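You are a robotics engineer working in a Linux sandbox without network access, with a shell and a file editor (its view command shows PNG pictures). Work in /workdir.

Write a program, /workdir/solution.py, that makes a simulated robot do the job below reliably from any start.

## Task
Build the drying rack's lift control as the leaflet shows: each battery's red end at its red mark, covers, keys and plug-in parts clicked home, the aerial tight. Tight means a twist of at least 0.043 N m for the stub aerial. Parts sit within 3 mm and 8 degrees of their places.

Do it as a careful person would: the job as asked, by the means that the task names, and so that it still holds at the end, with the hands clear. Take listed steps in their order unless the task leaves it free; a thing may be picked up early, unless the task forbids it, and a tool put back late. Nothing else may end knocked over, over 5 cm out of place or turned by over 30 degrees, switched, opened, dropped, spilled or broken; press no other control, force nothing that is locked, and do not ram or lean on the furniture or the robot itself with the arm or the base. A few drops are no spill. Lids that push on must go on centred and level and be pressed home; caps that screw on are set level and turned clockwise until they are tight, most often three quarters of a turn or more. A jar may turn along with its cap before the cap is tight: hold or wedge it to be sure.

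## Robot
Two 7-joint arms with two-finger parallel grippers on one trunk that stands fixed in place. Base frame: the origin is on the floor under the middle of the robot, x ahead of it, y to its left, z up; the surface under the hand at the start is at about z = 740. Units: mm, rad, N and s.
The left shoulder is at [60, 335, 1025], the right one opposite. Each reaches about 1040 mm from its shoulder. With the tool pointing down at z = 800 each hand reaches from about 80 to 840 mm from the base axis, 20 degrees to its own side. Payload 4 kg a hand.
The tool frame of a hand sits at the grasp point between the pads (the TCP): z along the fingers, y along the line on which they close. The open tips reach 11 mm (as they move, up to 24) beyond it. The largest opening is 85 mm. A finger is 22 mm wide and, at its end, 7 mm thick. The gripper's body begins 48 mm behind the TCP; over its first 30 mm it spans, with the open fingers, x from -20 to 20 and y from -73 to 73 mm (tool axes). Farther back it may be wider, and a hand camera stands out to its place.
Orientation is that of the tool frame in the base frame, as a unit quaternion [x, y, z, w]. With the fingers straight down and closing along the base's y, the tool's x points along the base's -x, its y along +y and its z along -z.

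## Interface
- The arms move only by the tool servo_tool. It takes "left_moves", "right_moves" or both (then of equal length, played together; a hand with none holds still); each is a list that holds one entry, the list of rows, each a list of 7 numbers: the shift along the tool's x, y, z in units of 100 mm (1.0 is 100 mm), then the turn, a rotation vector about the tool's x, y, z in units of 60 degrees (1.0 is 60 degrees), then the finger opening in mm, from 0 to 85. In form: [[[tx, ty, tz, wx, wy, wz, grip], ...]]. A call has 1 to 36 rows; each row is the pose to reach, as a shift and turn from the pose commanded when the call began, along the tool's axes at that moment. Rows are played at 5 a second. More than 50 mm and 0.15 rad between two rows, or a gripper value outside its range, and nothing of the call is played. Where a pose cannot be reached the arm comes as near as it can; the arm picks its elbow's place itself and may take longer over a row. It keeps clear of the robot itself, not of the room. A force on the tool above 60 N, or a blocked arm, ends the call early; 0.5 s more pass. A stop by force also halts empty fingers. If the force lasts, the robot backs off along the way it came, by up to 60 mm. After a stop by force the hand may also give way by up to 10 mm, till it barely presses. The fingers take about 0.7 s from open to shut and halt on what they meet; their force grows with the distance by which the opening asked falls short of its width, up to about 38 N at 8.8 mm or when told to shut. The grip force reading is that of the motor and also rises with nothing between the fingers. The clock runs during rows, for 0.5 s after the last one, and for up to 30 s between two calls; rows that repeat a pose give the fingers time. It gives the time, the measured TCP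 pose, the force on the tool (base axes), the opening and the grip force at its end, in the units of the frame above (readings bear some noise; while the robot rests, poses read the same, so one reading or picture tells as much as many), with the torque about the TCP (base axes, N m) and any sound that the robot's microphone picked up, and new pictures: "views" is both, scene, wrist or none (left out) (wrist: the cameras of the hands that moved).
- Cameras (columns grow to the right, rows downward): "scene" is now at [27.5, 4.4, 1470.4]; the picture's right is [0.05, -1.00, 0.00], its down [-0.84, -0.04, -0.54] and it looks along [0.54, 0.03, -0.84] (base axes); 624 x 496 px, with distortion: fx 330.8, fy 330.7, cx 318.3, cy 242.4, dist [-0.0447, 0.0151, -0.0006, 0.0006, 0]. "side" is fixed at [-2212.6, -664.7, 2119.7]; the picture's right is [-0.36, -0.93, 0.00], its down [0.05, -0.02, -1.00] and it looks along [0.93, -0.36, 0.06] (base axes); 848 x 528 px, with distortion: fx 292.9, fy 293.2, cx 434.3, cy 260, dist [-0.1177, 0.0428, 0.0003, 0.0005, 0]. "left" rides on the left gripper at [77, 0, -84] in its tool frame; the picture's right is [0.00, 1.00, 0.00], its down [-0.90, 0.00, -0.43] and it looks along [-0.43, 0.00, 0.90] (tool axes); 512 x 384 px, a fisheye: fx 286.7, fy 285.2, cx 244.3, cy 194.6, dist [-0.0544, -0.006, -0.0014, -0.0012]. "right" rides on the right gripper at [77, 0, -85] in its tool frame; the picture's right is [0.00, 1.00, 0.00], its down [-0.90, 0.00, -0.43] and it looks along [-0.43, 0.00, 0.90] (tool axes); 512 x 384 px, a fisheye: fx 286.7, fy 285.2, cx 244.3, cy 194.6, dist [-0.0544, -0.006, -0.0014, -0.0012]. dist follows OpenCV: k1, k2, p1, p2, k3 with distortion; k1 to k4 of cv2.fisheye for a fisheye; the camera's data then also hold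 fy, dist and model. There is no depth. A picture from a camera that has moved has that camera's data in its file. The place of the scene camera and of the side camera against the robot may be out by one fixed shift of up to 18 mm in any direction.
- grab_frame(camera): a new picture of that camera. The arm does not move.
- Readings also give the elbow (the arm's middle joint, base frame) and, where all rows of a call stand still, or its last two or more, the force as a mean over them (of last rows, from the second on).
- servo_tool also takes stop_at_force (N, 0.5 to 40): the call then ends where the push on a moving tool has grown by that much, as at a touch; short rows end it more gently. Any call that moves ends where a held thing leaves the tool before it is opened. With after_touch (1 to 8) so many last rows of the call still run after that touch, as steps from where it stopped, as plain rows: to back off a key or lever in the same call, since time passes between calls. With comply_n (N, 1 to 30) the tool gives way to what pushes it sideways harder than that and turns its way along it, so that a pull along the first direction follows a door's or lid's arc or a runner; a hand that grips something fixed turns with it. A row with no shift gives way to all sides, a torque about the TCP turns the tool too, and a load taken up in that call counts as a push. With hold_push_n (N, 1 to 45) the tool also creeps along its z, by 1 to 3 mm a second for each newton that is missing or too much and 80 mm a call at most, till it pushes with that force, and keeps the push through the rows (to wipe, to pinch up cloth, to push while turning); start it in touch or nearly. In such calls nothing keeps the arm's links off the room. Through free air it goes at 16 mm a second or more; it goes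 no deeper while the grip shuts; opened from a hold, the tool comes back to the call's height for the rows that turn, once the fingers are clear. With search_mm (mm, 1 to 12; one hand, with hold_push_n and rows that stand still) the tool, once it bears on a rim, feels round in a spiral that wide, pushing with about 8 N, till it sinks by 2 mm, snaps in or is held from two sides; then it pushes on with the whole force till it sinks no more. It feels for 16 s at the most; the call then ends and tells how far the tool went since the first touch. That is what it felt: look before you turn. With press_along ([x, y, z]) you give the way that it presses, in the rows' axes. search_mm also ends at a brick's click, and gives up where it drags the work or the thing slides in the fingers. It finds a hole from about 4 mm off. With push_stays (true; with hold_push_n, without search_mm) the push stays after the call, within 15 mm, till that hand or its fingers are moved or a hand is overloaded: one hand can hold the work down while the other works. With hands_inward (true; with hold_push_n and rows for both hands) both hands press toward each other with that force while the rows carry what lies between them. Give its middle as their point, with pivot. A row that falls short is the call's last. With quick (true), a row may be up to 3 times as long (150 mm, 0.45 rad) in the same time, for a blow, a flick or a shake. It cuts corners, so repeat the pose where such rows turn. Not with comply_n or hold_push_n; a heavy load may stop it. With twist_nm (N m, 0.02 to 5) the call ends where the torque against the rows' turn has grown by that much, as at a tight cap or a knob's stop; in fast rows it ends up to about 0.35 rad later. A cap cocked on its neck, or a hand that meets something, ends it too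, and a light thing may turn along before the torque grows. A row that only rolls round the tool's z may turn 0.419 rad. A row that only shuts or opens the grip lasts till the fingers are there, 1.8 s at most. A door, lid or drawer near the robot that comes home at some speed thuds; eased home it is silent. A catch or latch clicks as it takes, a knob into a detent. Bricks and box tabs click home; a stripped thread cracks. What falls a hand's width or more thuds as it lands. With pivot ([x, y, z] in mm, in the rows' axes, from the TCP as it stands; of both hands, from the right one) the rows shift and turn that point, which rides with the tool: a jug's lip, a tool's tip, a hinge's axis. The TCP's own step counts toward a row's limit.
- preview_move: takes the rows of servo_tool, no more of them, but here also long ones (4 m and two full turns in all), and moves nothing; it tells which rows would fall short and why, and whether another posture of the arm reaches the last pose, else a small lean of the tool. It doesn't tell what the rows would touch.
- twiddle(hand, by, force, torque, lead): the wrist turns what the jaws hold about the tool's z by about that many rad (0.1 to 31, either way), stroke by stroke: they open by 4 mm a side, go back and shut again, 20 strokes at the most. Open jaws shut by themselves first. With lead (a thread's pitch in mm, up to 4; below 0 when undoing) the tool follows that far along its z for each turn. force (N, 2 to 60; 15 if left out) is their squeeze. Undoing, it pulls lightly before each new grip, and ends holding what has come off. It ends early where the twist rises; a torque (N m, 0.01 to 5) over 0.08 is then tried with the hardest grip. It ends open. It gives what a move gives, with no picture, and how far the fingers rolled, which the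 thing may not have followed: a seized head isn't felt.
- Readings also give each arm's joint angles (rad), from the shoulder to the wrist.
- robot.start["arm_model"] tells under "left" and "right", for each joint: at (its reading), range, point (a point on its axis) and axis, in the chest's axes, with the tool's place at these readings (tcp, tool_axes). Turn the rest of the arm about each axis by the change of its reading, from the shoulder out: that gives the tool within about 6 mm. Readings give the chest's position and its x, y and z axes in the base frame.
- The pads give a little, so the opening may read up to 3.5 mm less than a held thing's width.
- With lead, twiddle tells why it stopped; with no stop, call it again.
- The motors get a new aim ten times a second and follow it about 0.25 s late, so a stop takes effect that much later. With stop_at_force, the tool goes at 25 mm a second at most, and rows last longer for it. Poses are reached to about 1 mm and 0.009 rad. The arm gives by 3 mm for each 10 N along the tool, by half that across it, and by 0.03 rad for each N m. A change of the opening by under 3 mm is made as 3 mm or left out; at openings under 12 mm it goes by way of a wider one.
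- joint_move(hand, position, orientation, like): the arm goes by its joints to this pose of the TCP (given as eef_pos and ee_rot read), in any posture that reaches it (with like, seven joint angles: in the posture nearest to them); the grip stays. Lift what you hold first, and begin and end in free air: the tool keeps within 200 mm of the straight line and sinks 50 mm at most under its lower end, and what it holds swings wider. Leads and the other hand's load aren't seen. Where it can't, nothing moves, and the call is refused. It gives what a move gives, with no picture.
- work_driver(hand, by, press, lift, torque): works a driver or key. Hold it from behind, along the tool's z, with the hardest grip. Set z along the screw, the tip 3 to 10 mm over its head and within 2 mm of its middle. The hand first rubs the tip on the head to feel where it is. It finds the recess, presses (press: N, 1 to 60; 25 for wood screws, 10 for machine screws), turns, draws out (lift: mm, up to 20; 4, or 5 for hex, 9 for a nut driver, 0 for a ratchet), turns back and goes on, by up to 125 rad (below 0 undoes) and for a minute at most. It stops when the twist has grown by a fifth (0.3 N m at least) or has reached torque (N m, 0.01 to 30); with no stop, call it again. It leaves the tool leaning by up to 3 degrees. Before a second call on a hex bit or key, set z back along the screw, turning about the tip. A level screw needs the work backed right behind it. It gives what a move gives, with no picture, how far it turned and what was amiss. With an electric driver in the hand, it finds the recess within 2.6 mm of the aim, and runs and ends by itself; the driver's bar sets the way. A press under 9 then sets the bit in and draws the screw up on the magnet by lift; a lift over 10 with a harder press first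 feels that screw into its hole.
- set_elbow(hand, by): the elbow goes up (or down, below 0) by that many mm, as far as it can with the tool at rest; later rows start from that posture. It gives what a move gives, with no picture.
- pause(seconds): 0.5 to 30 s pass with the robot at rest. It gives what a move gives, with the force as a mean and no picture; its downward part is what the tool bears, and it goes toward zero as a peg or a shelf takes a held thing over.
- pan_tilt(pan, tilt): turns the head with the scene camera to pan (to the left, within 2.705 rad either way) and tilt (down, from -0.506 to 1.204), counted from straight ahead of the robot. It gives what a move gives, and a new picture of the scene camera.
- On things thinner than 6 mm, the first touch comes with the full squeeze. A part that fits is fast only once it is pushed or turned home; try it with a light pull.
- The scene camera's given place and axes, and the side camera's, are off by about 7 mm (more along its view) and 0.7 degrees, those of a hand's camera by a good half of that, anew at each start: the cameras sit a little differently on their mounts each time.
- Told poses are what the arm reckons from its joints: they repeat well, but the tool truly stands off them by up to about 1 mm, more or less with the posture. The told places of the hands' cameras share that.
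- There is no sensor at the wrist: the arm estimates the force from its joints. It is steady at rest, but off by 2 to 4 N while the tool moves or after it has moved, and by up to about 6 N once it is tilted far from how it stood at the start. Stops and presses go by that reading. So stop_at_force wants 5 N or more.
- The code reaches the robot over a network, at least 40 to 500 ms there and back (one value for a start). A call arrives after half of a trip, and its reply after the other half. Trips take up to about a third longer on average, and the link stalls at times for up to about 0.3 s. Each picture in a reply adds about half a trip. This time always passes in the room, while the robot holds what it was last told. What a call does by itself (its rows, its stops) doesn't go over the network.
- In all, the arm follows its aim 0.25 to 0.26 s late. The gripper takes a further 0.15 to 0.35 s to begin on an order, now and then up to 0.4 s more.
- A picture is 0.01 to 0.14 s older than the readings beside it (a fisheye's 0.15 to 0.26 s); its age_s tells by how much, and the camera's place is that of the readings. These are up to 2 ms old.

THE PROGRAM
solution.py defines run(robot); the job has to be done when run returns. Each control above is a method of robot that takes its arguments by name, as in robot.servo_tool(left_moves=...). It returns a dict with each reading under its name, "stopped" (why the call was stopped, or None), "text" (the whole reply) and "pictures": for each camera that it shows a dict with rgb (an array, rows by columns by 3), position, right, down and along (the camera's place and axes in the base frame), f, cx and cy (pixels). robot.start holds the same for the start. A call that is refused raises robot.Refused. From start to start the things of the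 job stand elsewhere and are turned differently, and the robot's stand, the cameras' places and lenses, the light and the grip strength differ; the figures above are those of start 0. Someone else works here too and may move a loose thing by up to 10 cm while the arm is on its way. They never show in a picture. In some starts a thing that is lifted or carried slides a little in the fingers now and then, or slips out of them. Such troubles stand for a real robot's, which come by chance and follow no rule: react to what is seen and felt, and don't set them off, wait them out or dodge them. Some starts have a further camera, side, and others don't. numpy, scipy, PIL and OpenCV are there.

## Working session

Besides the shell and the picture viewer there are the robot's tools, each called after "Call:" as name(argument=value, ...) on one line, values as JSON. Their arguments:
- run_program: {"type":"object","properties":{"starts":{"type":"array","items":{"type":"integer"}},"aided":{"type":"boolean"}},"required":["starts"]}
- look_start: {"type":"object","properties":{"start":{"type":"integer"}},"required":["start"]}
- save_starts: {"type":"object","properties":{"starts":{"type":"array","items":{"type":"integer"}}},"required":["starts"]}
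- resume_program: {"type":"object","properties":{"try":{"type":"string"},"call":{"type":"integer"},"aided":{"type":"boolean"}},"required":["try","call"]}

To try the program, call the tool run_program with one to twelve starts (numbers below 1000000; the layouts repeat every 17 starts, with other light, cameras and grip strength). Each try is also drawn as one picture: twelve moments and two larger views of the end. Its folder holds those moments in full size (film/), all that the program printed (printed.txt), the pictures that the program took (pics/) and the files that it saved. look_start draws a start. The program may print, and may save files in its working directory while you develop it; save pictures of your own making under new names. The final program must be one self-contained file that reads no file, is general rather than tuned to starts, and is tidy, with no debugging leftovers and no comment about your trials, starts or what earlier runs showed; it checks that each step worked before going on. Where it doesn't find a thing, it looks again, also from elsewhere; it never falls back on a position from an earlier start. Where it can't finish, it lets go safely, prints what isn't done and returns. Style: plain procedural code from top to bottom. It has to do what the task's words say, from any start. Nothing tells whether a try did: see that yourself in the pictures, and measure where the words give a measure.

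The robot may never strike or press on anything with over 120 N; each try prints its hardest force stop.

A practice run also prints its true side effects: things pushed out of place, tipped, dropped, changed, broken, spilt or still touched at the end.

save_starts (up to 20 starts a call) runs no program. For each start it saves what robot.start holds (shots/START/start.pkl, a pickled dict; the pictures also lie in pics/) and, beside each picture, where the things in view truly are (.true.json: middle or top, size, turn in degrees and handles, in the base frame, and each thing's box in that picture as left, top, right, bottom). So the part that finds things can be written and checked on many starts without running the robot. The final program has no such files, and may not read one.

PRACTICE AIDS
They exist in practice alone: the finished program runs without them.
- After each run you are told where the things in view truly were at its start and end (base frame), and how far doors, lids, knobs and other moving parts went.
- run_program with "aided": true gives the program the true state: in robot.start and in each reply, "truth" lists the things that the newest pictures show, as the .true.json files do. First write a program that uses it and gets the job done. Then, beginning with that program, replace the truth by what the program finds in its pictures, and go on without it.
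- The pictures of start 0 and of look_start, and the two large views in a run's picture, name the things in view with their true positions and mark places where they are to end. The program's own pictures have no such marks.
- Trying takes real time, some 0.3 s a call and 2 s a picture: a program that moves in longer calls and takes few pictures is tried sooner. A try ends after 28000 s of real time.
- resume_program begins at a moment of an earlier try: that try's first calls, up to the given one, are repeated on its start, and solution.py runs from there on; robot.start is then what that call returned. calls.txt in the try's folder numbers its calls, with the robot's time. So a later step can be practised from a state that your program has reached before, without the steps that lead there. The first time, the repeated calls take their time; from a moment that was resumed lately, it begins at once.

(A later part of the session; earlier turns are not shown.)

```bash
cd /workdir; cat src/e_plan.py
```

```text
# ---------------------------------------------------------------- room for the hand

@cache
def hand_balls(width):
    """Balls (x, y, z, radius) that fill the hand; those of its body carry a margin."""
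    h, z = width / 2, tip(width)
    rods = [((0, 0, -92), (0, 0, -WRIST), 50), ((80, 0, -98), (40, 0, -115), 25), ((-42, -8, -100), (-42, 8, -100), 27)]
    for s in (-1, 1):
        rods += [((x, s * (h + 3.4), z - 3.4), (x, s * (h + 3.4), z - 22), 3.4) for x in (-7.6, -2.5, 2.5, 7.6)]
        rods += [((x, s * (h + 9.5), z - 10), (x, s * (h + 9.5), z - 34), 4) for x in (-5, 0, 5)]
        rods += [((x, s * (h + 15), z - 48), (x, s * 56, -78), 15) for x in (-7, 7)]
        rods += [((50, s * 26, -156), (20, s * 26, -156), 30)]
    return np.array([[*p, r] for a, b, r in rods for p in np.linspace(a, b, int(norm(np.subtract(a, b)) / (1.2 * r)) + 2)])


@cache
def part_balls(kind):
    p = PARTS[kind]
    spans = [np.linspace(a + 3, b - 3, int((b - a) / 11) + 2) for a, b in zip(p.low, p.high)]
    return np.array([[*point, 3] for point in product(*spans)])


def obstacles(*but):
    """All that stands about, as boxes and cylinders: their inverse frames, half sizes and roundness."""
    pieces = placed(S.leaflets, frame(-S.desk[:3, 1] * S.tall / 12)) + S.rests + placed(S.clutter, frame(UP * S.tall))
    pieces += [p for t in S.things if not any(t is other for other in but) for p in placed(t.pieces, t.T) if p.solid]
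    return inv([p.middle for p in pieces]), np.array([p.halves for p in pieces]), np.array([p.round for p in pieces])


def gap(balls, T, blocks):
    """The least distance between the blocks and balls that are given in the frame T."""
    local = blocks[0] @ T
    away = norm(np.maximum(np.abs(local[:, :3, 3]) - blocks[1], 0), axis=1)
    local, halves, rounds = (column[away < max(away.min() + 1, 200)] for column in (local, *blocks[1:]))
    q = np.abs(local[:, :3, :3] @ balls[:, :3].T + local[:, :3, 3:])
    q[rounds, 0], q[rounds, 1] = np.hypot(q[rounds, 0], q[rounds, 1]), 0
    q -= halves[:, :, None]
    return (np.sqrt((np.maximum(q, 0) ** 2).sum(1)) + np.minimum(q.max(1), 0) - balls[:, 3]).min()


def height(balls, T):
    return (apply(T, balls[:, :3])[:, 2] - balls[:, 3]).min() - S.table


def ease(hand, T):
    """How far the arm stays within its limits, off the wall and off the other hand; 6 is ample, below 0 won't do."""
    arm = posture(hand, T)
    wall = off_wall([arm.elbow, arm.wrist]) - [130, 100]
    other = min(norm(point[:2] - HOME * [1, -SIDE[hand]]) for point in (arm.wrist, T[:3, 3])) - 170
    return min((arm.spare - 6) / 3, (arm.span - 270) / 8, max((arm.ahead - 60) / 8, -3), (110 - arm.bend) / 2, arm.flex / 3,
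               (155 - abs(arm.roll - 180)) / 4, wall.min() / (14 if wall.min() > 0 else 5), other / 8)


def worry(room):
    return np.inf if room < -0.5 else max(6 - room, 0) ** 2 / 3


# ---------------------------------------------------------------- planning

def askew(item):
    """Whether it is the thin board with one long edge raised; the fingers then have to take it nearly level."""
    return item.kind == "board" and abs(item.T[2, 1]) > 0.12


def perched(item):
    return centre_of(item)[2] > apply(on_bare_table(item.kind, item.T), PARTS[item.kind].centre)[2] + 2


def upright(item):
    return abs(item.T[2, 2]) < 0.5 if item.kind == "battery" else item.T[2, 2] > 0.9 and not askew(item)


def holds(item):
    """Ways to close the fingers on the thing: up, the closing line, width, tip heights, the least bite and a cost."""
    p, axes = PARTS[item.kind], item.T[:3, :3]
    k = np.argmax(np.abs(axes[2]))
    up, axis = axes[:, k] * np.sign(axes[2, k]), axes[:, 2 if p.round else 0]
    if p.round and k == 2:
        return [(up, axes @ turn("z", a)[:, 0], p.size[0], p.lows, 2.3, 0) for a in range(0, 360, 30)]
    if not p.round and not askew(item):
        return [(up, s * axes[:, j], p.size[j], p.lows, 2.3, 0)
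                for j in range(3) for s in (-1, 1) if j != k and p.size[j] < 72]
    level = unit(UP - axis * axis[2])
    ups, ends = [level, unit(level + up)] if askew(item) else [level], []
    if item.kind == "battery":
        ups += [tilted(cant * axis) @ level for cant in (-14, 14)]
        ends = [(level, s * axis, 50, (1.0,), 7.5, 12) for s in (-1, 1)]
    return ends + [(up, s * np.cross(up, axis), p.size[1], p.lows, 2.3, 4 * (up is not level))
                   for up in ups for s in (-1, 1)]


def grasps(item, leans):
    """Ways to take the thing: tool frame, width and cost; those that have failed before cost more."""
    p, centre = PARTS[item.kind], centre_of(item)
    body = apply(item.T, p.body) - centre
    for up, y, width, lows, bite, cost in holds(item):
        along = np.cross(y, up)
        long, high, under = np.ptp(body @ along), np.ptp(body @ up), centre + up * (body @ up).min()
        for lean, low, shift in product(leans, lows, (0, -6, 6, -12, 12, -18, 18, -25, 25, -34, 34)):
            z = -tilted(y * lean) @ up
            across = z - up * (z @ up)
            if (abs(shift) > (long / 2.7 if long > 25 else 6 * (abs(lean) < 30)) or low > max(high - 8.5, lows[0])
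                    or (long < 25 and low + 9 * norm(across) - shift * along @ across > high - bite)):
                continue
            knuckle = under + up * (low + 3.4 + 7.6 * norm(across)) - 3.4 * across + shift * along
            G = frame(knuckle - z * (tip(width) - 3.4), np.c_[np.cross(y, z), y, z])
            failures = sum(norm(G[:3, 3] - place) < 5 for place in S.failed)
            yield G, width, (cost + abs(lean) / min(p.size[2], 6) + abs(shift) * max(12 / long, 0.25)
                             + low / 8 + width / 10 + 2 * failures ** 2)


def strain(hand, T):
    crossing = max(-SIDE[hand] * T[1, 3], 0)
    return worry(min(ease(hand, T), ease(hand, raised(T, HOVER)))) + crossing / 60


def plans(item, targets, leans):
    """Yields ways to bring the thing to one of the targets (frame, cost), best first."""
    blocks, queue = obstacles(item), []
    for G, width, cost in grasps(item, leans):
        picks = [(hand, strain(hand, G) + (hand != S.hand)) for hand in HANDS]
        if height(hand_balls(width), G) < -1.5 or min(c for _, c in picks) == np.inf:
            continue
        shut, *rooms = [gap(hand_balls(width + s), G, blocks) for s in (0, 6, 12)]
        tight, spare = min((worry(min(shut + 1, room) + 1) + (12 - s) / 2, s) for room, s in zip(rooms, (6, 12)))
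        for (hand, effort), (T, extra) in product(picks, targets):
            P = T @ inv(item.T) @ G
            if P[2, 2] < -0.5 and tight + effort < np.inf and (drop := -height(hand_balls(width), P)) < 3.5:
                way = SimpleNamespace(hand=hand, grasp=G, release=P, target=T, width=width, wide=width + spare)
                heappush(queue, (cost + tight + effort + extra + 5 * max(drop - 1, 0), id(way), 0, way))
    while queue:
        cost, key, stage, way = heappop(queue)
        if stage == 2:
            way.cost = cost
            yield way
            continue
        if stage:
            cost += worry(min(gap(hand_balls(way.width + s), way.release, blocks) for s in (0, 4)) + 2)
        else:
            cost += strain(way.hand, way.release)
        if cost < np.inf:
            heappush(queue, (cost, key, stage + 1, way))


def bare_spots(item, blocks, radius):
    """Yields free places on the table near the thing and the shell, each with its cost, best first."""
    spots = [apply(S.desk, np.array([x, y, 0])) for x in np.arange(*S.ends, 20) for y in range(40, 260, 20)]
    spots = [s for s in spots if on_table(s, 35 + radius) and norm(s - S.shell.T[:3, 3]) < 450]
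    cost = [norm(s - S.shell.T[:3, 3]) / 150 + norm(s - item.T[:3, 3]) / 300 + max(norm(s[:2]) - 520, 0) / 30
            + worry(gap(np.array([[0, 0, 0, radius]]), frame(s + UP * 8), blocks) / 7 - 1.5) for s in spots]
    chosen = []
    for k in np.argsort(cost):
        if cost[k] < np.inf and all(norm(spots[k] - spot) > 50 - radius for spot in chosen):
            chosen.append(spots[k])
            yield spots[k], cost[k]


def rests(item, axes):
    """Free places on the table, with the thing's axes as given but for a turn about the vertical."""
    p, balls, blocks, found = PARTS[item.kind], part_balls(item.kind), obstacles(item), []
    for spot, cost in bare_spots(item, blocks, p.size[1] / 2):
        frames = [flat(*spot, yaw) @ resting(item.kind, axes) for yaw in range(0, 360, 10 if p.size.max() > 60 else 30)]
        found += [(T, cost) for T in frames
                  if gap(balls, T, blocks) > 8 and all(on_table(point, 10) for point in apply(T, p.body))]
        if len(found) >= 60:
            break
    return found


def transfers(item, depth):
    """Yields ways, with the costs of all that follow: to a seat, to a rest where the thing stands up, to one where it lies as now."""
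    if upright(item):
        targets = [(S.shell.T @ seat, between(seat[:3, 0], -UP) / 4 if item.kind == "battery" else 0)
                   for seat in free_seats(item.kind)]
        ways = plans(item, targets, (0,) if item.kind == "aerial" else (0, -10, 10, -20, 20))
        for way in islice((way for way in ways if item.kind != "battery" or way.width < 20), 1):
            yield SimpleNamespace(**vars(way), final=True, costs=[way.cost])
    level = item.T[:3, :3] if askew(item) else levelled(item.kind, item.T)
    wishes = [level] if depth > 1 or upright(item) else []
    if not upright(item) and not askew(item):
        wishes.insert(0, FLAT if level[2, 2] > -0.5 else turn("x", 90))
    for axes in wishes if depth else ():
        leans = (0, -14, 14, -27, 27, -37, 37, -48, 48) if axes is level else (-35, 35, -45, 45)
        tried = []
        for way in plans(item, rests(item, axes), leans):
            if len(tried) == 4 * depth + 2:
                break
            if not any(T is way.target for T in tried):
                tried.append(way.target)
                then, item.T = item.T, on_bare_table(item.kind, way.target)
                onward = SimpleNamespace(costs=[]) if level[2, 2] < -0.5 else next_move(item, depth - 1)
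                item.T = then
                if onward:
                    yield SimpleNamespace(**vars(way), final=False, costs=[way.cost + 5] + onward.costs)


def next_move(item, depth=2):
    """The next transfer on the thing's way to its seat; an awkward way is weighed against the others."""
    found = []
    for way in transfers(item, depth):
        found.append(way)
        if max(way.costs) < 28:
            break
    return min(found, key=lambda way: sum(way.costs), default=None)


def warily(search, *args):
    """What the search finds; the clutter is taken to be tall unless that leaves no way."""
    for tall in (90, 45, 15):
        S.tall = tall
        found = search(*args)
        if found:
            return found
    raise Trouble("there is no room for the hands")


def levelled(kind, T):
    """The axes of a part at T as it would lie on a bare table."""
    axes = T[:3, :3]
    if PARTS[kind].round and abs(axes[2, 2]) < 0.7:
        return turn("z", heading(axes[:, 2])) @ turn("y", 99 if kind == "aerial" else 90)
    k = np.argmax(np.abs(axes[2]))
    return tilted(swing(axes[:, k] * np.sign(axes[2, k]), UP)) @ axes


def on_bare_table(kind, T):
    return frame((*apply(T, PARTS[kind].centre)[:2], S.table)) @ resting(kind, levelled(kind, T))


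def free_seats(kind):
    return [seat for seat in PARTS[kind].seats if (kind, seat[1, 3]) not in S.taken]


def on_table(point, margin):
    x, y, _ = apply(inv(S.desk), point)
    return y > margin and S.ends[0] + margin < x < S.ends[1] - margin


def route(hand, goal, out, lift):
    """A way to the goal: up, away from the leaflets by so much at the most, across, and back in."""
    ends = [raised(T, max(S.aim[hand][2, 3], goal[2, 3]) + lift - T[2, 3]) for T in (S.aim[hand], goal)]
    a, b = [frame(-S.desk[:3, 1] * np.clip(300 - off_wall(T[:3, 3]), 0, out)) @ T for T in ends]
    return (glide(S.aim[hand], ends[0], 25) + glide(ends[0], a, 25) + glide(a, b, 25, winding(hand, goal))
            + glide(b, ends[1], 25) + glide(ends[1], goal, 25))


def travel(hand, goal, grip=None):
    """Takes the hand, and its load, over everything to the goal and lets it settle; mid-way it keeps more room."""
    blocks, balls = obstacles(S.load), hand_balls(max(opening(hand), grip or 0))
    if S.load:
        cargo = part_balls(S.load.kind)
        balls = np.vstack([balls, np.c_[apply(S.held, cargo[:, :3]), cargo[:, 3]]])
    ways, slack = [], 3 - min(gap(balls, S.aim[hand], blocks), 0)
    for out, lift in sorted(product((0, 50, 100, 170), (0, 25, 55, 100)), key=sum):
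        path, lacks = route(hand, goal, out, lift), [0]
        for T in path:
            away = min(norm(apply(T, EYE) - apply(end, EYE)) for end in (S.aim[hand], goal))
            if away > 5:
                clear = min(gap(balls, T, blocks), height(balls, T))
                lacks.append(max(7 - (clear + slack) / (1 + min(away, 75) / 22), -ease(hand, T), 0))
        if max(lacks) < 7:
            ways.append((norm(lacks, 3) + len(path) / 100, path))
        if max(lacks) == 0:
            break
    if not ways:
        raise Trouble("no free way for the %s hand" % hand)
    cost, path = min(ways, key=lambda way: way[0])
    log("  travel", out, lift, "%.1f" % (len(path) / 100 - cost))  #D
    steer(hand, path + [goal] * 2, grip)
    if norm(S.tool[hand][:3, 3] - goal[:3, 3]) > 3 and norm(S.aim[hand] - goal) < 20:
        move(hand, goal, rest=2)
    if norm(S.tool[hand][:3, 3] - goal[:3, 3]) > 6:
        raise Trouble("the %s hand did not get there" % hand)


def park(hand):
    """Takes the hand to its own side, as far from the work as there is room."""
    homes = [frame((x, y * SIDE[hand], S.table + z), tool_axes(yaw))
             for x, y, z, yaw in product((300, 340, 380, 420), (200, 260, 320), (130, 180, 230), range(0, 360, 45))]
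    homes.sort(key=lambda T: worry(ease(hand, T)) + (T[0, 3] - SIDE[hand] * T[1, 3]) / 12 - T[2, 3] / 40
               + abs(posture(hand, T).roll - 180) / 40)
    blocks = obstacles()
    travel(hand, next((T for T in homes if gap(hand_balls(opening(hand)), T, blocks) > 30), homes[0]))


def unwind(hand):
    """Turns a wrist that has flipped over back again, well away from the table."""
    joints = S.reply[hand + "_joint angles"]
    if abs(joints[4]) > 2 or joints[5] < 0:
        place = np.r_[HOME * [1, SIDE[hand]], S.table + 200]
        move(hand, raised(S.aim[hand], place[2] - S.aim[hand][2, 3]), frame(place, S.aim[hand][:3, :3]))
        axes = tool_axes(180 - posture(hand, frame(place, tool_axes(0))).roll)
        take(S.robot.joint_move(hand=hand, position=place.tolist(), orientation=Rotation.from_matrix(axes).as_quat().tolist(),
                                like=[0, 0.3, 0, 2.2, 0, 0.7, 0]))
        S.aim[hand] = S.tool[hand]


def use(hand):
    """Makes this the working hand; the other one gets out of the way."""
    if S.hand != hand:
        S.hand = "left" if hand == "right" else "right"
        park(S.hand)
    S.hand = hand
```

```bash
cd /workdir; cat src/g_find.py
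```

```text
# ---------------------------------------------------------------- finding the parts

CELL = 2.0


def align(views):
    """Rough camera mounts: those with which the pictures agree best about what lies on the table."""
    points = lattice(S.desk, np.arange(S.ends[0] + 10, S.ends[1] - 10, 4), np.arange(10, S.foot - 20, 4), 9)
    x, spread = np.zeros(12), np.array([4, 4, 4, 0.4, 0.4, 0.4] * 2)
    seen = np.array([cv2.erode(np.uint8(spread_out(view, [], points)[1]), np.ones((7, 7)))
                     & (norm(points - camera(view)[:3, 3], axis=2) < 350) for view in views])

    def misses(x, images):
        S.mount = {hand: nudge(d) for hand, d in zip(HANDS, (x * spread).reshape(2, 6))}
        values = np.array([sample(image, project(view, np.eye(4), points)) for view, image in zip(views, images)])
        return np.r_[(values - (values * seen).sum(0) / np.maximum(seen.sum(0), 1))[seen > 0], x]

    for blur in (8, 8, 5, 5, 3, 3, 2):
        images = [cv2.GaussianBlur(view.odds["table"], (0, 0), blur) for view in views]
        miss = misses(x, images)
        J = np.array([(misses(x + dx, images) - miss) / 0.2 for dx in 0.2 * np.eye(12)]).T
        x -= np.linalg.lstsq(J, miss, rcond=None)[0]
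    misses(x, images)


def calibrate(views, things, fingers=()):
    """Exact camera mounts from the edges of things that lie flat, and of the fingers."""
    before = dict(S.mount)
    pairs = [(view, k) for k, item in enumerate(things) for view in views_of(views, item.T)]

    def scene(x):
        S.mount = {hand: before[hand] @ nudge(d) for hand, d in zip(HANDS, x[:12].reshape(2, 6))}
        frames = [flat(*item.T[:2, 3] + [dx, dy], S.table, yaw) @ frame(axes=item.T[:3, :3])
                  for item, (dx, dy, yaw) in zip(things, x[12:].reshape(-1, 3))]
        return [(view, things[k].model, frames[k]) for view, k in pairs] + [*fingers]

    scene(adjust(scene, [6, 6, 6, 1, 1, 1] * 2 + [4, 4, 4] * len(things), (5, 5, 4, 3, 2))[0])


def match_fingers(views, hand):
    """Shifts a camera, with its aim kept on the table, until the finger tips match.  Returns them as a scene."""
    before = S.mount[hand]
    fingers = [(SimpleNamespace(**{**vars(view), "screens": []}), finger_faces(view.opening), view.tool)
               for view in views if view.hand == hand]

    def scene(x):
        S.mount[hand] = before @ nudge([*x, 0.21 * x[1], -0.21 * x[0], 0])
        return fingers

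    fits = [adjust(scene, [4, 4, 4], (6, 4, 3, 2), np.array([a, b, 0.0]))
            for a, b in product((-5, -2.5, 0, 2.5, 5), repeat=2) if fingers] or [(np.zeros(3), 0)]
    log("  fingers", hand, *max(fits, key=lambda found: found[1]), sorted({round(s, 1) for _, s in fits})[-3:])  #D
    return scene(max(fits, key=lambda found: found[1])[0])


def views_of(views, T):
    """The nearest of the views that show the place."""
    views = [view for view in views if in_picture(view, project(view, T, np.zeros(3)))]
    away = [norm(camera(view)[:3, 3] - T[:3, 3]) for view in views]
    return [view for view, d in zip(views, away) if d < min(away) + 110]


def grown(mask, cells):
    return cv2.dilate(np.uint8(mask), cv2.getStructuringElement(cv2.MORPH_ELLIPSE, (2 * round(cells) + 1,) * 2)) > 0


def paint(pieces, eye, radius, cell):
    """Masks by colour of the pieces, as the eye sees them against the plane z = 0, and of a ring around them."""
    half = int((radius + 8) / cell)
    image = np.zeros((2 * half + 1,) * 2, np.uint8)
    for p in sorted(pieces, key=lambda p: p.V[:, 2].max() + 0.01 * (not p.solid)):
        if p.colour and (p.solid or p.N[0] @ (eye - p.V[0]) > 0):
            xy = eye[:2] + (p.V[:, :2] - eye[:2]) * eye[2] / (eye[2] - p.V[:, 2:])
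            hull = cv2.convexHull(np.int32(16 * (xy / cell + half)))
            cv2.fillConvexPoly(image, hull, list(COLOURS).index(p.colour), shift=4)
    masks = {colour: image == k for k, colour in enumerate(COLOURS) if k and (image == k).any()}
    return {**masks, "ring": grown(image, 6 / cell) & ~grown(image, 2 / cell)}


def with_ring(maps, item):
    """Adds how well each place would do for the ring: best is the table, worst the thing's own colour.

    A fallen battery may lie in the dark shell, where only its red end stands out.
    """
    own = "red" if item.fallen and item.kind == "battery" else item.pieces[0].colour
    return {**maps, "ring": 0.3 * (1 if item.fallen else maps["table"]) + 0.7 * (1 - maps[own])}


def blend(means, masks):
    """One score from 0 to 1, out of how well each mask was met."""
    weights = {colour: masks[colour].sum() ** 0.5 for colour in means if colour != "ring"}
    body = sum(w * np.log(np.maximum(means[colour], 0) + 0.03) for colour, w in weights.items())
    return np.exp(body / sum(weights.values())) * means["ring"] ** 2


def plan_view(views, points):
    """The colours' odds at the points, most of all from the views that look straight down on them."""
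    total, weights = 0, 1e-6
    for view in views:
        values, seen = spread_out(view, view.odds.values(), points)
        weight = seen * np.maximum(unit(camera(view)[:3, 3] - points)[..., 2], 0) ** 10
        total, weights = total + values * weight, weights + weight
    return dict(zip(COLOURS, np.float32(total / weights)))


def likeness(views, item, T):
    """How well the views show the thing's colours at this frame, from 0 to 1."""
    base = frame(apply(T, PARTS[item.kind].centre))
    pieces = placed(item.pieces, inv(base) @ T)
    radius = 1.2 * max(norm(p.V, axis=1).max() for p in pieces)
    sums, counts = {}, {}
    for view in views:
        masks = paint(pieces, camera(view)[:3, 3] - base[:3, 3], radius, 1.0)
        steps = np.arange(len(masks["ring"])) - len(masks["ring"]) // 2
        values, seen = spread_out(view, view.odds.values(), lattice(base, steps, steps))
        maps = with_ring(dict(zip(COLOURS, values)), item)
        for colour, mask in masks.items():
            if (mask & seen).any():
                sums[colour] = sums.get(colour, 0) + maps[colour][mask & seen].sum()
                counts[colour] = counts.get(colour, 0) + (mask & seen).sum()
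    if "ring" not in sums or len(sums) < 2:
        return 0.0
    return blend({colour: sums[colour] / counts[colour] for colour in sums}, counts)


def resting(kind, axes):
    """The frame of a part that lies on z = 0 with these axes, over the origin."""
    p = PARTS[kind]
    return frame(-axes @ p.centre * [1, 1, 0] - UP * min((piece.V @ axes[2]).min() for piece in p.pieces), axes)


def matches(item, maps, points):
    """For each way that the thing can lie, the places where its look from above fits the maps best."""
    found, maps = [], with_ring(maps, item)
    for axes in lies(item):
        T = resting(item.kind, axes)
        radius = max(norm(p.V[:, :2], axis=1).max() for p in placed(item.pieces, T))
        best, turned = np.zeros((2, *points.shape[:2]))
        ways = max(len(PARTS[item.kind].seats), 1) if axes[2, 2] == 1 else 1
        for yaw in range(0, 360 // ways, 15 if radius < 50 else 6):
            masks = paint(placed(item.pieces, flat(0, 0, 0, yaw) @ T), UP * 1e5, radius, CELL)
            score = blend({c: cv2.filter2D(maps[c], -1, np.float32(m / m.sum())) for c, m in masks.items()}, masks)
            best, turned = np.maximum(best, score), np.where(score > best, yaw, turned)
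        for _ in range(3):
            k = np.unravel_index(best.argmax(), best.shape)
            found.append((best[k], flat(*points[k][:2], S.table, turned[k] + heading(points[0, 1] - points[0, 0])) @ T))
            best[norm(points - points[k], axis=2) < radius + 4] = 0
    return [T for score, T in found if score > max(0.15, 0.6 * max(score for score, _ in found))]


def settle(views, item, T, free=False):
    """Fits the thing near T, at the same height and tilt unless these are free.  Returns a score and its frame."""
    views = views_of(views, T)
    if not views:
        return 0.0, T
    if free:
        T, share = fit(views, item.model, T, [4, 4, 5, 6, 6, 6], (10, 8, 6, 4, 3, 2, 2))
        T = raised(T, max(S.table - 0.5 - apply(T, item.model.P)[:, 2].min(), 0))
    else:
        T, share = fit(views, item.model, T, [4, 4, 0.05, 0.02, 0.02, 6])
    return share * likeness(views, item, T), T


def perch(views, item, score, T, guesses=()):
    """Tries whether the thing leans or lies on something, rather than flat as at T."""
    fits, centre = [(score, T)], apply(T, PARTS[item.kind].centre)
    leans = [s * 11 * axis for s in (-1, 1) for axis in T[:3, :3].T if abs(axis[2]) < 0.5]
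    guesses = [*guesses] + [frame((*centre[:2], S.table + 3)) @ resting(item.kind, tilted(lean) @ T[:3, :3])
                            for lean in [(0, 0, 0)] + (leans if score < 0.5 else [])]
    for guess in guesses:
        better, found = settle(views, item, guess, True)
        if better > 1.15 * score and (apply(found, PARTS[item.kind].centre)[2] > centre[2] + 2.5 or item.fallen):
            fits.append((better, found))
    return max(fits, key=lambda found: found[0])


def footprint(item, points, margin):
    corners = np.vstack([p.V for p in placed(item.pieces, item.T)])
    hull = cv2.convexHull(np.int32(np.round(apply(inv(S.desk), corners - points[0, 0] + S.desk[:3, 3])[:, :2] / CELL)))
    return grown(cv2.fillConvexPoly(np.zeros(points.shape[:2], np.uint8), hull, 1), margin / CELL)


def runs(row):
    """Where each stretch of true values begins and ends."""
    return np.flatnonzero(np.diff(np.r_[0, row, 0])).reshape(-1, 2)


def find_leaflets(views):
    """Finds over which spans of the table the leaflets stand."""
    xs, sheet = np.arange(*S.ends, 2), S.desk @ frame((0, S.foot, 0), turn("x", 67))
    covered = plan_view(views, lattice(sheet, xs, np.arange(16, 48, 4)))["table"].mean(0) < 0.4
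    covered = cv2.morphologyEx(np.uint8(covered)[None], cv2.MORPH_OPEN, np.ones((1, 61)))[0]
    S.leaflets = backdrop([(xs[a] - 6, xs[b - 1] + 6) for a, b in runs(covered)])


def map_clutter(maps, points):
    """Boxes over all else: low ones for the beige rests and what may lie under a part, the others with their tops at z = 0."""
    x, y, _ = apply(inv(S.desk), points).transpose(2, 0, 1)
    inside = (x > S.ends[0] + 12) & (x < S.ends[1] - 12) & (y > 12) & (sum(maps.values()) > 0.3)
    rests = inside & (maps["beige"] > np.maximum(maps["table"], 0.5)) & (y < S.foot + 40)
    other = inside & (maps["table"] < 0.5) & ~grown(rests, 1) & (y < S.foot - 12)
    near = np.any([footprint(item, points, 16) for item in S.things], 0)
    for item in filter(perched, S.things):
        rests |= ~grown(~footprint(item, points, 0), 8 / CELL)

    def boxes(mask, cells, low, high):
        mask = cv2.morphologyEx(np.uint8(mask), cv2.MORPH_OPEN, np.ones((cells, cells)))
        return placed([box((x[0, a] + x[0, b - 1]) / 2, at, CELL * (b - a), 2 * CELL, low, high)
                       for row, at in zip(mask[::2], y[::2, 0]) for a, b in runs(row)], S.desk)

    S.rests, S.clutter = boxes(rests, 2, 0, 8) + boxes(other & near, 3, 0, 10), boxes(other & ~near, 3, -100, 0)


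def tumble(views, item, T):
    """Fits a fallen thing near T, at whatever height and tilt matches best."""
    p, best = PARTS[item.kind], settle(views, item, T, True)
    angles = (-10, 10, -20, 20) if p.size.max() > 45 else (-30, 30, -60, 60, -90, 90, 180)
    for _ in range(3):
        score, T = best
        starts = [raised(T, dz) for dz in (-12, -6, 6)]
        starts += [T @ frame(p.centre, turn(axis, angle)) @ frame(-p.centre) for axis in "xyz"[:3 - p.round] for angle in angles]
        best = max([best] + [settle(views, item, start, True) for start in starts], key=lambda found: found[0])
        if best[0] < 1.05 * score:
            break
    return best


def on_shell(views, item):
    """Looks for a fallen part on the shell, among the colours that the shell doesn't have there."""
    own = paint(S.shell.pieces, UP * 1e5, 140, CELL)
    steps = CELL * (np.arange(len(own["ring"])) - len(own["ring"]) // 2)
    points = lattice(S.shell.T, steps, steps, 20)
    near = np.abs(steps)[:, None] < 35 + PARTS[item.kind].size.max() / 2
    maps = {colour: np.float32(values * near * (1 - 0.8 * grown(own[colour], 1) if colour in own else 1))
            for colour, values in plan_view(views, points).items()}
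    guesses = [raised(T, dz) for T in matches(item, maps, points) for dz in (3, 11, 19, 27)]
    guesses += [S.shell.T @ frame((x, y, PARTS[item.kind].entry)) @ seat
                for seat in free_seats(item.kind)[::3] for x, y in product((-5, 0, 5), repeat=2)]
    return tumble(views, item, max((settle(views, item, T, True) for T in guesses), key=lambda found: found[0])[1])


def locate(views, kinds):
    """Finds the shell and these loose parts, the large ones first, and maps all else that is in the way."""
    points = lattice(S.desk, np.arange(S.ends[0] - 20, S.ends[1], CELL), np.arange(-10, S.wall, CELL), 10)
    views = [SimpleNamespace(**{**vars(view), "screens": view.screens + S.leaflets}) for view in views]
    maps = plan_view(views, points)
    S.things = []
    kinds = sorted(kinds, key=lambda kind: -PARTS[kind].size.prod())
    for item in [S.shell] + [thing(kind, fallen=kind == S.handled) for kind in kinds]:
        found = [settle(views, item, T) for T in matches(item, maps, points)] or [(0, np.eye(4))]
        reach = 600 if item is not S.shell else 150 if S.handled else None
        doubts = [1 + (norm(T[:3, 3] - S.shell.T[:3, 3]) / reach) ** 4 if reach else 1 for _, T in found]
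        (score, T), doubt = max(zip(found, doubts), key=lambda pair: pair[0][0] / pair[1])
        if 0 < score < 0.7 and item is not S.shell:
            score, T = perch(views, item, score, T)
        log("  locate", item.kind, "%.2f" % score, d6(T))  #D
        score /= doubt
        if item.fallen and score < 0.4:
            score, T = max((score, T), on_shell(views, item), key=lambda found: found[0])
            log("  on shell", item.kind, "%.2f" % score, d6(T), true_error(item, T))  #D
        if score > 0.12:
            item.T = T
        elif item is not S.shell:
            continue
        elif not S.handled:
            raise Trouble("the shell is not to be seen")
        S.things.append(item)
        taken = footprint(item, points, 4)
        for colour in maps:
            maps[colour][taken] = 0.8 * (colour == "table")
    map_clutter(maps, points)


def touch_spot():
    """A hand, and the pose in which its shut tips touch the table at a bare spot near the shell."""
    blocks, balls = obstacles(), hand_balls(0)
    ways = [(strain(hand, T) + worry(gap(balls, T, blocks) - 10) + cost + (hand != S.hand), hand, T)
            for spot, cost in islice(bare_spots(S.shell, blocks, 12), 15) for hand in HANDS
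            for T in (frame(spot + UP * tip(0), tool_axes(yaw)) for yaw in range(0, 360, 45))]
    return min((way for way in ways if way[0] < np.inf), key=lambda way: way[0], default=())[1:]


def feel_table():
    """Checks the table's height by touch, which is good to 2 mm."""
    hand, T = warily(touch_spot)
    use(hand)
    travel(hand, raised(T, 14), grip=0)
    higher = lower(hand, raised(T, -25), 10, step=1.5) - 25
    log("table", hand, S.table + higher)  #D
    S.table += higher if abs(higher) > 2 else 0
    move(hand, raised(T, HOVER), step=12)


def first_look(first, attempt):
    """Finds the table, calibrates the cameras on the large parts and then finds all the parts."""
    find_desk(first)
    use("left")
    views = tour(attempt)
    align(views)
    locate(views, ("plate", "cover"))
    if LOG: pickle.dump(dict(first=pack(first), views=pack(views), truths=[S.robot.start.get("truth") or []] + S.robot.truths, reply={k: v for k, v in S.reply.items() if k != "pictures"}), open("survey.pkl", "wb"))  #D
    feel_table()
    calibrate(views, S.things)
    calibrate(views, S.things, match_fingers(views, "left") + match_fingers(views, "right"))
    find_desk(first + views)
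    find_leaflets(views)
    locate(views, S.todo)


def dimple(views, T):
    """How much darker the middle of a key's lower face looks than its rim; undecided if no view shows that face."""
    steps = np.arange(-6, 6.1, 1.5)
    ring = np.maximum(*np.abs(np.meshgrid(steps, steps)))
    total, weights = 0.12 * 0.02, 0.02
    for view in views:
        (light,), seen = spread_out(view, [np.log(view.image.sum(2) + 10)], lattice(T, steps, steps))
        weight = seen.all() * max(unit(T[:3, 3] - camera(view)[:3, 3]) @ T[:3, 2], 0) ** 3
        total, weights = total + weight * (np.median(light[ring == 4.5]) - light[ring < 2].mean()), weights + weight
    return total / weights


def socket_down(views, item):
    """A key's frame, or that frame turned over, whichever has the socket in its lower face."""
    over = item.T @ frame(UP * PARTS[item.kind].high[2], turn("x", 180))
    log("  dimple", item.kind, "%.2f %.2f" % (dimple(views, item.T), dimple(views, over)))  #D
    return max(item.T, over, key=lambda T: dimple(views, T))


def inspect(item):
    """Looks at the thing close by, from two sides or from four if it may lie on something, and fits it anew."""
    yaw = heading(item.T[:3, 2 if abs(item.T[2, 2]) < 0.7 else 0])
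    slant = 0.8 if item.fallen else 1.1 if item.kind in SOCKETED and not upright(item) else 0.5
    views = []
    for side in range(0, 360, 90 if item.fallen or item.kind in ("battery", "board") else 180):
        wish = slant * turn("z", yaw + side)[:, 0] - UP
        hand, T = vantage(centre_of(item), 145 + PARTS[item.kind].size.max() / 4, lambda ray, roll: between(ray, wish) / 2.5)
        if hand:
            views.append(look_from(hand, T))
            views[-1].screens += S.leaflets + (placed(S.shell.pieces, S.shell.T) if item.fallen else [])
    loose = tumble(views, item, item.T)[1] if item.fallen else item.T
    guesses = [on_bare_table(item.kind, loose)]
    if item.kind in SOCKETED:
        guesses += [flat(*centre_of(item)[:2], S.table, yaw + side) @ resting(item.kind, axes)
                    for axes in lies(item) for side in (0, 90)]
    score, T = perch(views, item, *max((refit(views, item, T) for T in guesses), key=lambda found: found[0]), [loose])
    show("inspect", views, item, T, score)  #D
    if score < 0.08:
        raise Trouble("the %s is not where it was" % item.kind)
    item.T = T
    if item.kind in SOCKETED:
        item.T = socket_down(views, item)


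def refit(views, item, T):
    """Fits the thing at T, or a little beside it if that is clearly better.  The shell may have turned with the aerial."""
    first = settle(views, item, T)
    guesses = [frame(step * S.desk[:3, k]) @ T for step in (-3.5, 3.5) for k in (0, 1)]
    guesses += [T @ flat(0, 0, 0, yaw) for yaw in (4, -4, -8, -12, -16) if item is S.shell and first[0] < 0.3]
    best = max((settle(views, item, guess) for guess in guesses), key=lambda found: found[0])
    return best if best[0] > 1.2 * first[0] else first


def relocate(views, item, limit):
    """Fits the thing anew just before it is touched; it may be off by so much.  A flat view only confirms it."""
    score, T = refit(views, item, item.T)
    show("relocate", views, item, T, score)  #D
    steep = between(camera(views[-1])[:3, 3] - centre_of(item), UP) < 55
    if score < 0.08 or norm(apply(T, PARTS[item.kind].centre) - centre_of(item)) > limit + 3 * (not steep):
        raise Trouble("the %s is not where it was" % item.kind)
    item.T = T if steep else item.T
```

```bash
cd /workdir; cat src/h_job.py src/x7_exp.py; cat dev/t55.py
```

```text
# ---------------------------------------------------------------- handling

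def lower(hand, goal, force, step=2.0):
    """Lowers the tool toward the goal until it meets that force.  Returns how far above the goal it is."""
    stopped = move(hand, raised(goal, S.aim[hand][2, 3] - goal[2, 3]), goal, step=step, stop_at_force=force)["stopped"]
    short = S.tool[hand][2, 3] - goal[2, 3]
    if stopped:
        S.aim[hand] = raised(goal, short)
    elif short > 2:
        move(hand, raised(goal, short))
    return short


def let_go(hand, spare, lift):
    S.load = None
    move(hand, S.aim[hand], grip=opening(hand) + spare, rest=3)
    move(hand, raised(S.aim[hand], lift), step=12, rest=2)


def pick(item, way):
    """Looks at the thing from above its grasp, takes it and lifts it."""
    hand, before = way.hand, item.T
    use(hand)
    travel(hand, raised(way.grasp, HOVER), grip=way.wide)
    S.failed.append(way.grasp[:3, 3])
    if len(S.failed) % 3:  # a shadow can mislead this one view, so every third try does without it
        relocate([snap(hand)], item, 4)
    goal = item.T @ inv(before) @ way.grasp
    move(hand, raised(goal, 22), step=15)
    deeper = 1.5 * perched(item)
    if lower(hand, raised(goal, -deeper), 12, step=4) > 2.5 + deeper:
        raise Trouble("the fingers met something at the %s" % item.kind)
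    move(hand, S.aim[hand], grip=0, rest=5)
    if abs(opening(hand) - way.width) > (5.5 if item.fallen and not way.final else 2.5):
        let_go(hand, way.wide - opening(hand), HOVER)
        raise Trouble("the fingers missed the %s" % item.kind)
    S.load, S.handled, S.failed = item, item.kind, []
    S.held = frame((inv(S.tool[hand]) @ goal)[:3, 3] * [1, 0, 1]) @ inv(goal) @ item.T
    if way.final:
        view_load(hand, False)
    move(hand, raised(S.aim[hand], 30), step=10)


def view_load(hand, carried):
    """Sees how the load sits between the pads: off to one side when just taken, lower when it has slid."""
    view, item, found = snap(hand), S.load, []
    before, centre = view.tool @ S.held, PARTS[item.kind].centre
    axes = tool_axes(heading(view.tool[:3, 1]) - 90)
    line, spread, far = (axes[:, 2], [.3, .3, 1.5], 9) if carried else (axes[:, 0], [1, .3, .03], -6)
    for shift, spin in ((0, 0), (-3, 0), (3, 0), (6, 0), (far, 0), (0, -8), (0, 8)):
        start = frame(apply(before, centre) + shift * line, tilted(spin * axes[:, 1]) @ before[:3, :3]) @ frame(-centre)
        found.append(fit([view], item.model, start, spread + [.5, 1, .5], (6, 4, 3, 2), axes))
    best = max(found, key=lambda fitted: fitted[1])
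    T, share = best if best[1] > 1.3 * found[0][1] else found[0]
    log("  slide", [round(float(s), 2) for _, s in found])  #D
    show("hold", [view], item, T, share, before)  #D
    if not carried:
        item.share = share
    elif share < 0.55 * item.share:
        raise Trouble("the %s has shifted in the fingers" % item.kind)
    S.held = inv(view.tool) @ T
    view.screens += placed(item.pieces, T)
    return view


def sight(hand, seat):
    """Brings the load over its seat and sees just where the two are; a large load first looks past itself."""
    kind, views = S.load.kind, []
    for aside in (1, 0) if PARTS[kind].size.max() > 60 else (0,):
        over = frame(UP * (PARTS[kind].entry + 22) + aside * (15 * UP - 75 * S.desk[:3, 1]))
        travel(hand, over @ S.shell.T @ seat @ inv(S.held))
        views.append(view_load(hand, True))
    relocate(views, S.shell, 8)


def lay_down(hand, target):
    """Lowers the load at the target until it is borne, and lets it go."""
    item, goal = S.load, target @ inv(S.held)
    travel(hand, raised(goal, 30))
    move(hand, raised(goal, 12), step=10)
    lower(hand, raised(goal, -4), 8, step=1.5)
    item.T = frame((*(S.tool[hand] @ S.held)[:2, 3], target[2, 3]), target[:3, :3])
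    let_go(hand, 10, HOVER + 10)


def engage(hand, seat):
    """Sets the held part on its seat; where it meets a rim it tries the likeliest spot next."""
    entry = PARTS[S.load.kind].entry
    grid = np.stack(np.meshgrid(*[np.arange(-3, 3.1, 0.25)] * 2), -1)
    belief, S.clicks = np.exp(-norm(grid, axis=2) / 0.6), 0
    for hop in range(16):
        if hop % 4 == 0:
            sight(hand, seat)
        goal = S.shell.T @ seat @ inv(S.held)
        aim = frame((*grid[np.unravel_index(cv2.GaussianBlur(belief, (0, 0), 2).argmax(), belief.shape)], 0)) @ goal
        if S.load.kind == "plate" and hop % 4 == 0:
            past_cover = frame(2.5 * S.shell.T[:3, 0]) @ aim
            move(hand, raised(past_cover, 22), raised(past_cover, entry + 4), step=4)
        move(hand, raised(aim, entry + 3), step=6)
        log("  lag", d6(inv(S.tool[hand]) @ raised(aim, entry + 3)))  #D
        lower(hand, raised(aim, -8), 8, step=1.5)
        miss = S.tool[hand][:3, 3] - goal[:3, 3]
        log("  engage", S.load.kind, aim[:2, 3] - goal[:2, 3], miss, S.clicks)  #D
        if miss[2] < entry - 2 or S.clicks:
            return
        belief *= 1 - 0.85 * np.exp(-(norm(grid - miss[:2], axis=2) / 0.7) ** 4)
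        move(hand, raised(S.aim[hand], 3))
    raise Trouble("the %s does not go in" % S.load.kind)


def press(hand, force):
    lower(hand, raised(S.aim[hand], -10 - force), force)


def follow(hand, item, seat):
    """Sees how the work has shifted the shell, and with it the part on its seat."""
    view = snap(hand)
    view.screens += placed(item.pieces, S.shell.T @ seat)
    score, T = refit([view], S.shell, S.shell.T)
    show("follow", [view], S.shell, T, score)  #D
    S.shell.T = T if score > 0.1 else S.shell.T
    item.T = S.shell.T @ seat


def press_home(hand, item):
    """Presses on the part with the shut finger tips.  Returns whether it clicked, or a loose fit is down."""
    balls, axes, p = hand_balls(0), S.aim[hand][:3, :3], PARTS[item.kind]
    tips = balls[:, :3] @ axes.T - UP * balls[:, 3:]
    top = np.r_[apply(item.T, p.centre + [0, p.aside, 0])[:2], apply(item.T, p.body)[:, 2].max()]
    goal = frame(top - tips[tips[:, 2] < tips[:, 2].min() + 0.5].mean(0), axes)
    move(hand, S.aim[hand], grip=0, rest=3)
    move(hand, raised(goal, 12), step=8)
    for preload, force in ((0, 25), (0, 38), (5, 40)):
        if preload:
            move(hand, raised(S.aim[hand], -preload), step=2, rest=1)
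        press(hand, force)
        above = S.tool[hand][2, 3] - goal[2, 3]
        log("  thumb", item.kind, force, S.tool[hand][:3, 3] - goal[:3, 3], S.clicks)  #D
        home = S.clicks or (item.kind in ("battery", "board") and -3 < above < 1.5)
        if home or above < -3:
            break
    move(hand, raised(goal, 35), step=12)
    return home


def sweep(hand, place):
    """The tool's yaws over the place, from which and to which it is free to roll clockwise."""
    blocks = obstacles(S.load, S.shell)
    yaws = np.arange(290, 69, -10) - posture(hand, frame(place, tool_axes(0))).roll
    room = np.array([min(gap(hand_balls(30), T, blocks), 2 * ease(hand, T) + 6)
                     for T in (frame(place, tool_axes(yaw)) for yaw in yaws)])
    a, b = max(runs(room >= min(10, np.sort(room)[-6])), key=np.ptp)
    log("  sweep", a, b, room.round().astype(int))  #D
    return yaws[a], yaws[min(b - 1, a + 18)]


def screw(hand, item, seat, first, last):
    """Turns the aerial down in strokes between the two yaws.  Returns whether the twist rose twice in a row."""
    reach = S.tool[hand][2, 3] - S.shell.T[2, 3] - seat[2, 3] - 1.5
    stopped, rolled = False, 0.0
    while rolled < 50:
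        by, torque = (0.5, 0.075) if stopped else (np.radians(first - last), 0.05)
        why = take(S.robot.twiddle(hand=hand, by=float(by), force=20, torque=torque, lead=1.5))["stopped"] or ""
        S.load, S.aim[hand], S.grip[hand] = None, S.tool[hand], 30.0
        if (stopped and "twist" in why) or "nothing" in why:
            return "twist" in why
        stopped, rolled = "twist" in why, rolled + by
        follow(hand, item, seat)
        start = frame(item.T[:3, 3] + UP * reach, tool_axes(first))
        steer(hand, glide(S.aim[hand], start, roll=winding(hand, start)) + [start] * 2)
        raise_elbow(hand)
    return False


def insert(item, way):
    """Sets the held part on its seat and drives it home.  Returns whether it is home."""
    hand, kind, seats = way.hand, item.kind, free_seats(item.kind)
    seat = min(seats, key=lambda seat: norm(S.shell.T @ seat - way.target))
    if kind == "aerial":
        first, last = sweep(hand, way.release[:3, 3])
        seat = seat @ flat(0, 0, 0, first - yaw_and_lean(S.shell.T @ seat @ inv(S.held))[0])
    engage(hand, seat)
    if kind == "aerial":
        home = screw(hand, item, seat, first, last)
    else:
        if not S.clicks:
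            press(hand, 20)
        log("  press", kind, S.tool[hand][:3, 3] - (S.shell.T @ seat @ inv(S.held))[:3, 3], S.clicks)  #D
        home = S.clicks
    let_go(hand, 4.5, 40)
    follow(hand, item, seat)
    if not home and kind != "aerial":
        home = press_home(hand, item)
    item.T, item.fallen = S.shell.T @ seat, True
    if home:
        S.shell.pieces = S.shell.pieces + placed(item.pieces, seat)
        S.shell.model = model(S.shell.pieces, 2.5)
        S.things.remove(item)
        S.taken.append((kind, seat[1, 3]))
    return home


def bring_home(kind, attempt):
    """Takes a part of this kind to its seat, by way of the table if it has to be turned or gripped anew."""
    if attempt:
        S.handled = kind if attempt > 3 else S.handled
        locate(tour(attempt), S.todo)
    item = next((item for item in S.things if item.kind == kind), None)
    if item is None:
        raise Trouble("the %s is not to be seen" % kind)
    for _ in range(6):
        inspect(item)
        way = warily(next_move, item)
        log(kind, way.hand, way.final, round(way.cost, 1), d6(way.grasp)[:3], "lean %.0f" % norm(yaw_and_lean(way.grasp)[1]), "call", S.robot.n)  #D
        pick(item, way)
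        if not way.final:
            lay_down(way.hand, way.target)
        elif insert(item, way):
            return
    raise Trouble("the %s does not go home" % kind)


def back_off():
    """Lifts the working hand clear and lays its load on a bare spot."""
    hand, item = S.hand, S.load
    move(hand, raised(S.aim[hand], np.clip(S.table + 130 - S.aim[hand][2, 3], 0, 70)), step=15)
    if item:
        blocks, balls = obstacles(item), hand_balls(opening(hand) + 10)
        spots = rests(item, levelled(item.kind, item.T))
        costs = [cost + strain(hand, T @ inv(S.held)) + worry(gap(balls, T @ inv(S.held), blocks)) for T, cost in spots]
        lay_down(hand, spots[np.argmin(costs)][0] if spots else item.T)
    unwind(hand)


def persist(step, subject):
    """Takes a step; after a mishap it backs off and takes it again."""
    for attempt in range(8):
        try:
            if attempt:
                back_off()
            return step(subject, attempt)
        except Trouble as trouble:
            print("Trying again, as %s." % trouble)
            log("TROUBLE", trouble)  #D
    raise Trouble("eight attempts have failed")


def run(robot):
    begin(robot)
    try:
        persist(first_look, draw_back())
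        while S.todo:
            mark_step()  #D
            persist(bring_home, S.todo[0])
            S.todo.pop(0)
        print("The lift control is built.")
    except (Trouble, robot.Refused) as trouble:
        print("Stopped, as %s.  Not built in: %s." % (trouble, ", ".join(S.todo)))
    try:
        back_off()
        park(S.hand)
    except (Trouble, robot.Refused) as trouble:
        print("The hands are not clear, as %s." % trouble)

# ---- practice: drop parts over the shell
_engage, _done = engage, set()
def engage(hand, seat):
    kind = S.load.kind; n = len(S.todo); seed = int(abs(S.robot.start["left_eef_pos"][0]) * 10)
    rng = np.random.default_rng(seed + n)
    if (n + seed) % 2 == 0 and n not in _done:
        _done.add(n)
        off = S.shell.T @ frame((rng.uniform(-2.5, 2.5), rng.uniform(-2.5, 2.5), PARTS[kind].entry + 22)) @ seat @ flat(0, 0, 0, 0)
        travel(hand, frame(off[:3, 3], turn("z", rng.uniform(-3, 3)) @ off[:3, :3]) @ inv(S.held))
        S.load = None
        move(hand, S.aim[hand], grip=opening(hand) + 10, rest=5)
        raise Trouble("DROP %s" % kind)
    _engage(hand, seat)
from sol import *
import os, sol
class R: n=0; truth=None
def at(f):
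    "state at an inspect file"
    n=int(os.path.basename(f).split('_')[0]); D=os.path.dirname(f)
    st=max((int(os.path.basename(g).split('_')[0]),g) for g in glob.glob(D+'/*_state.pkl') if int(os.path.basename(g).split('_')[0])<n)[1]
    from t39 import load_tour
    views=load_tour(st.replace('_state','_tour')); l=sol.log; sol.log=lambda *a:0; locate(views,S.todo); sol.log=l
    d=pickle.load(open(f,'rb')); it=min((t for t in S.things if t.kind==d['kind']),key=lambda t:norm(t.T[:3,3]-d['T'][:3,3])); it.T=d['T']; S.load=None
    return it
if __name__=='__main__':
  for f in sys.argv[1:]:
    it=at(f); print(f,d6(it.T),it.fallen,it.T[2,2],'desk',apply(inv(S.desk),centre_of(it)),S.foot,'shell',apply(inv(S.shell.T),centre_of(it)))
    for S.tall in (90,15):
      t0=time.time()
      for w in transfers(it,2): print('  ',S.tall,w.hand,w.final,np.round(w.costs),'lean %.0f'%norm(yaw_and_lean(w.grasp)[1]),'rel %.0f'%norm(yaw_and_lean(w.release)[1]),'target zz %.1f'%w.target[2,2])
      print('  %.0fs'%(time.time()-t0))
```

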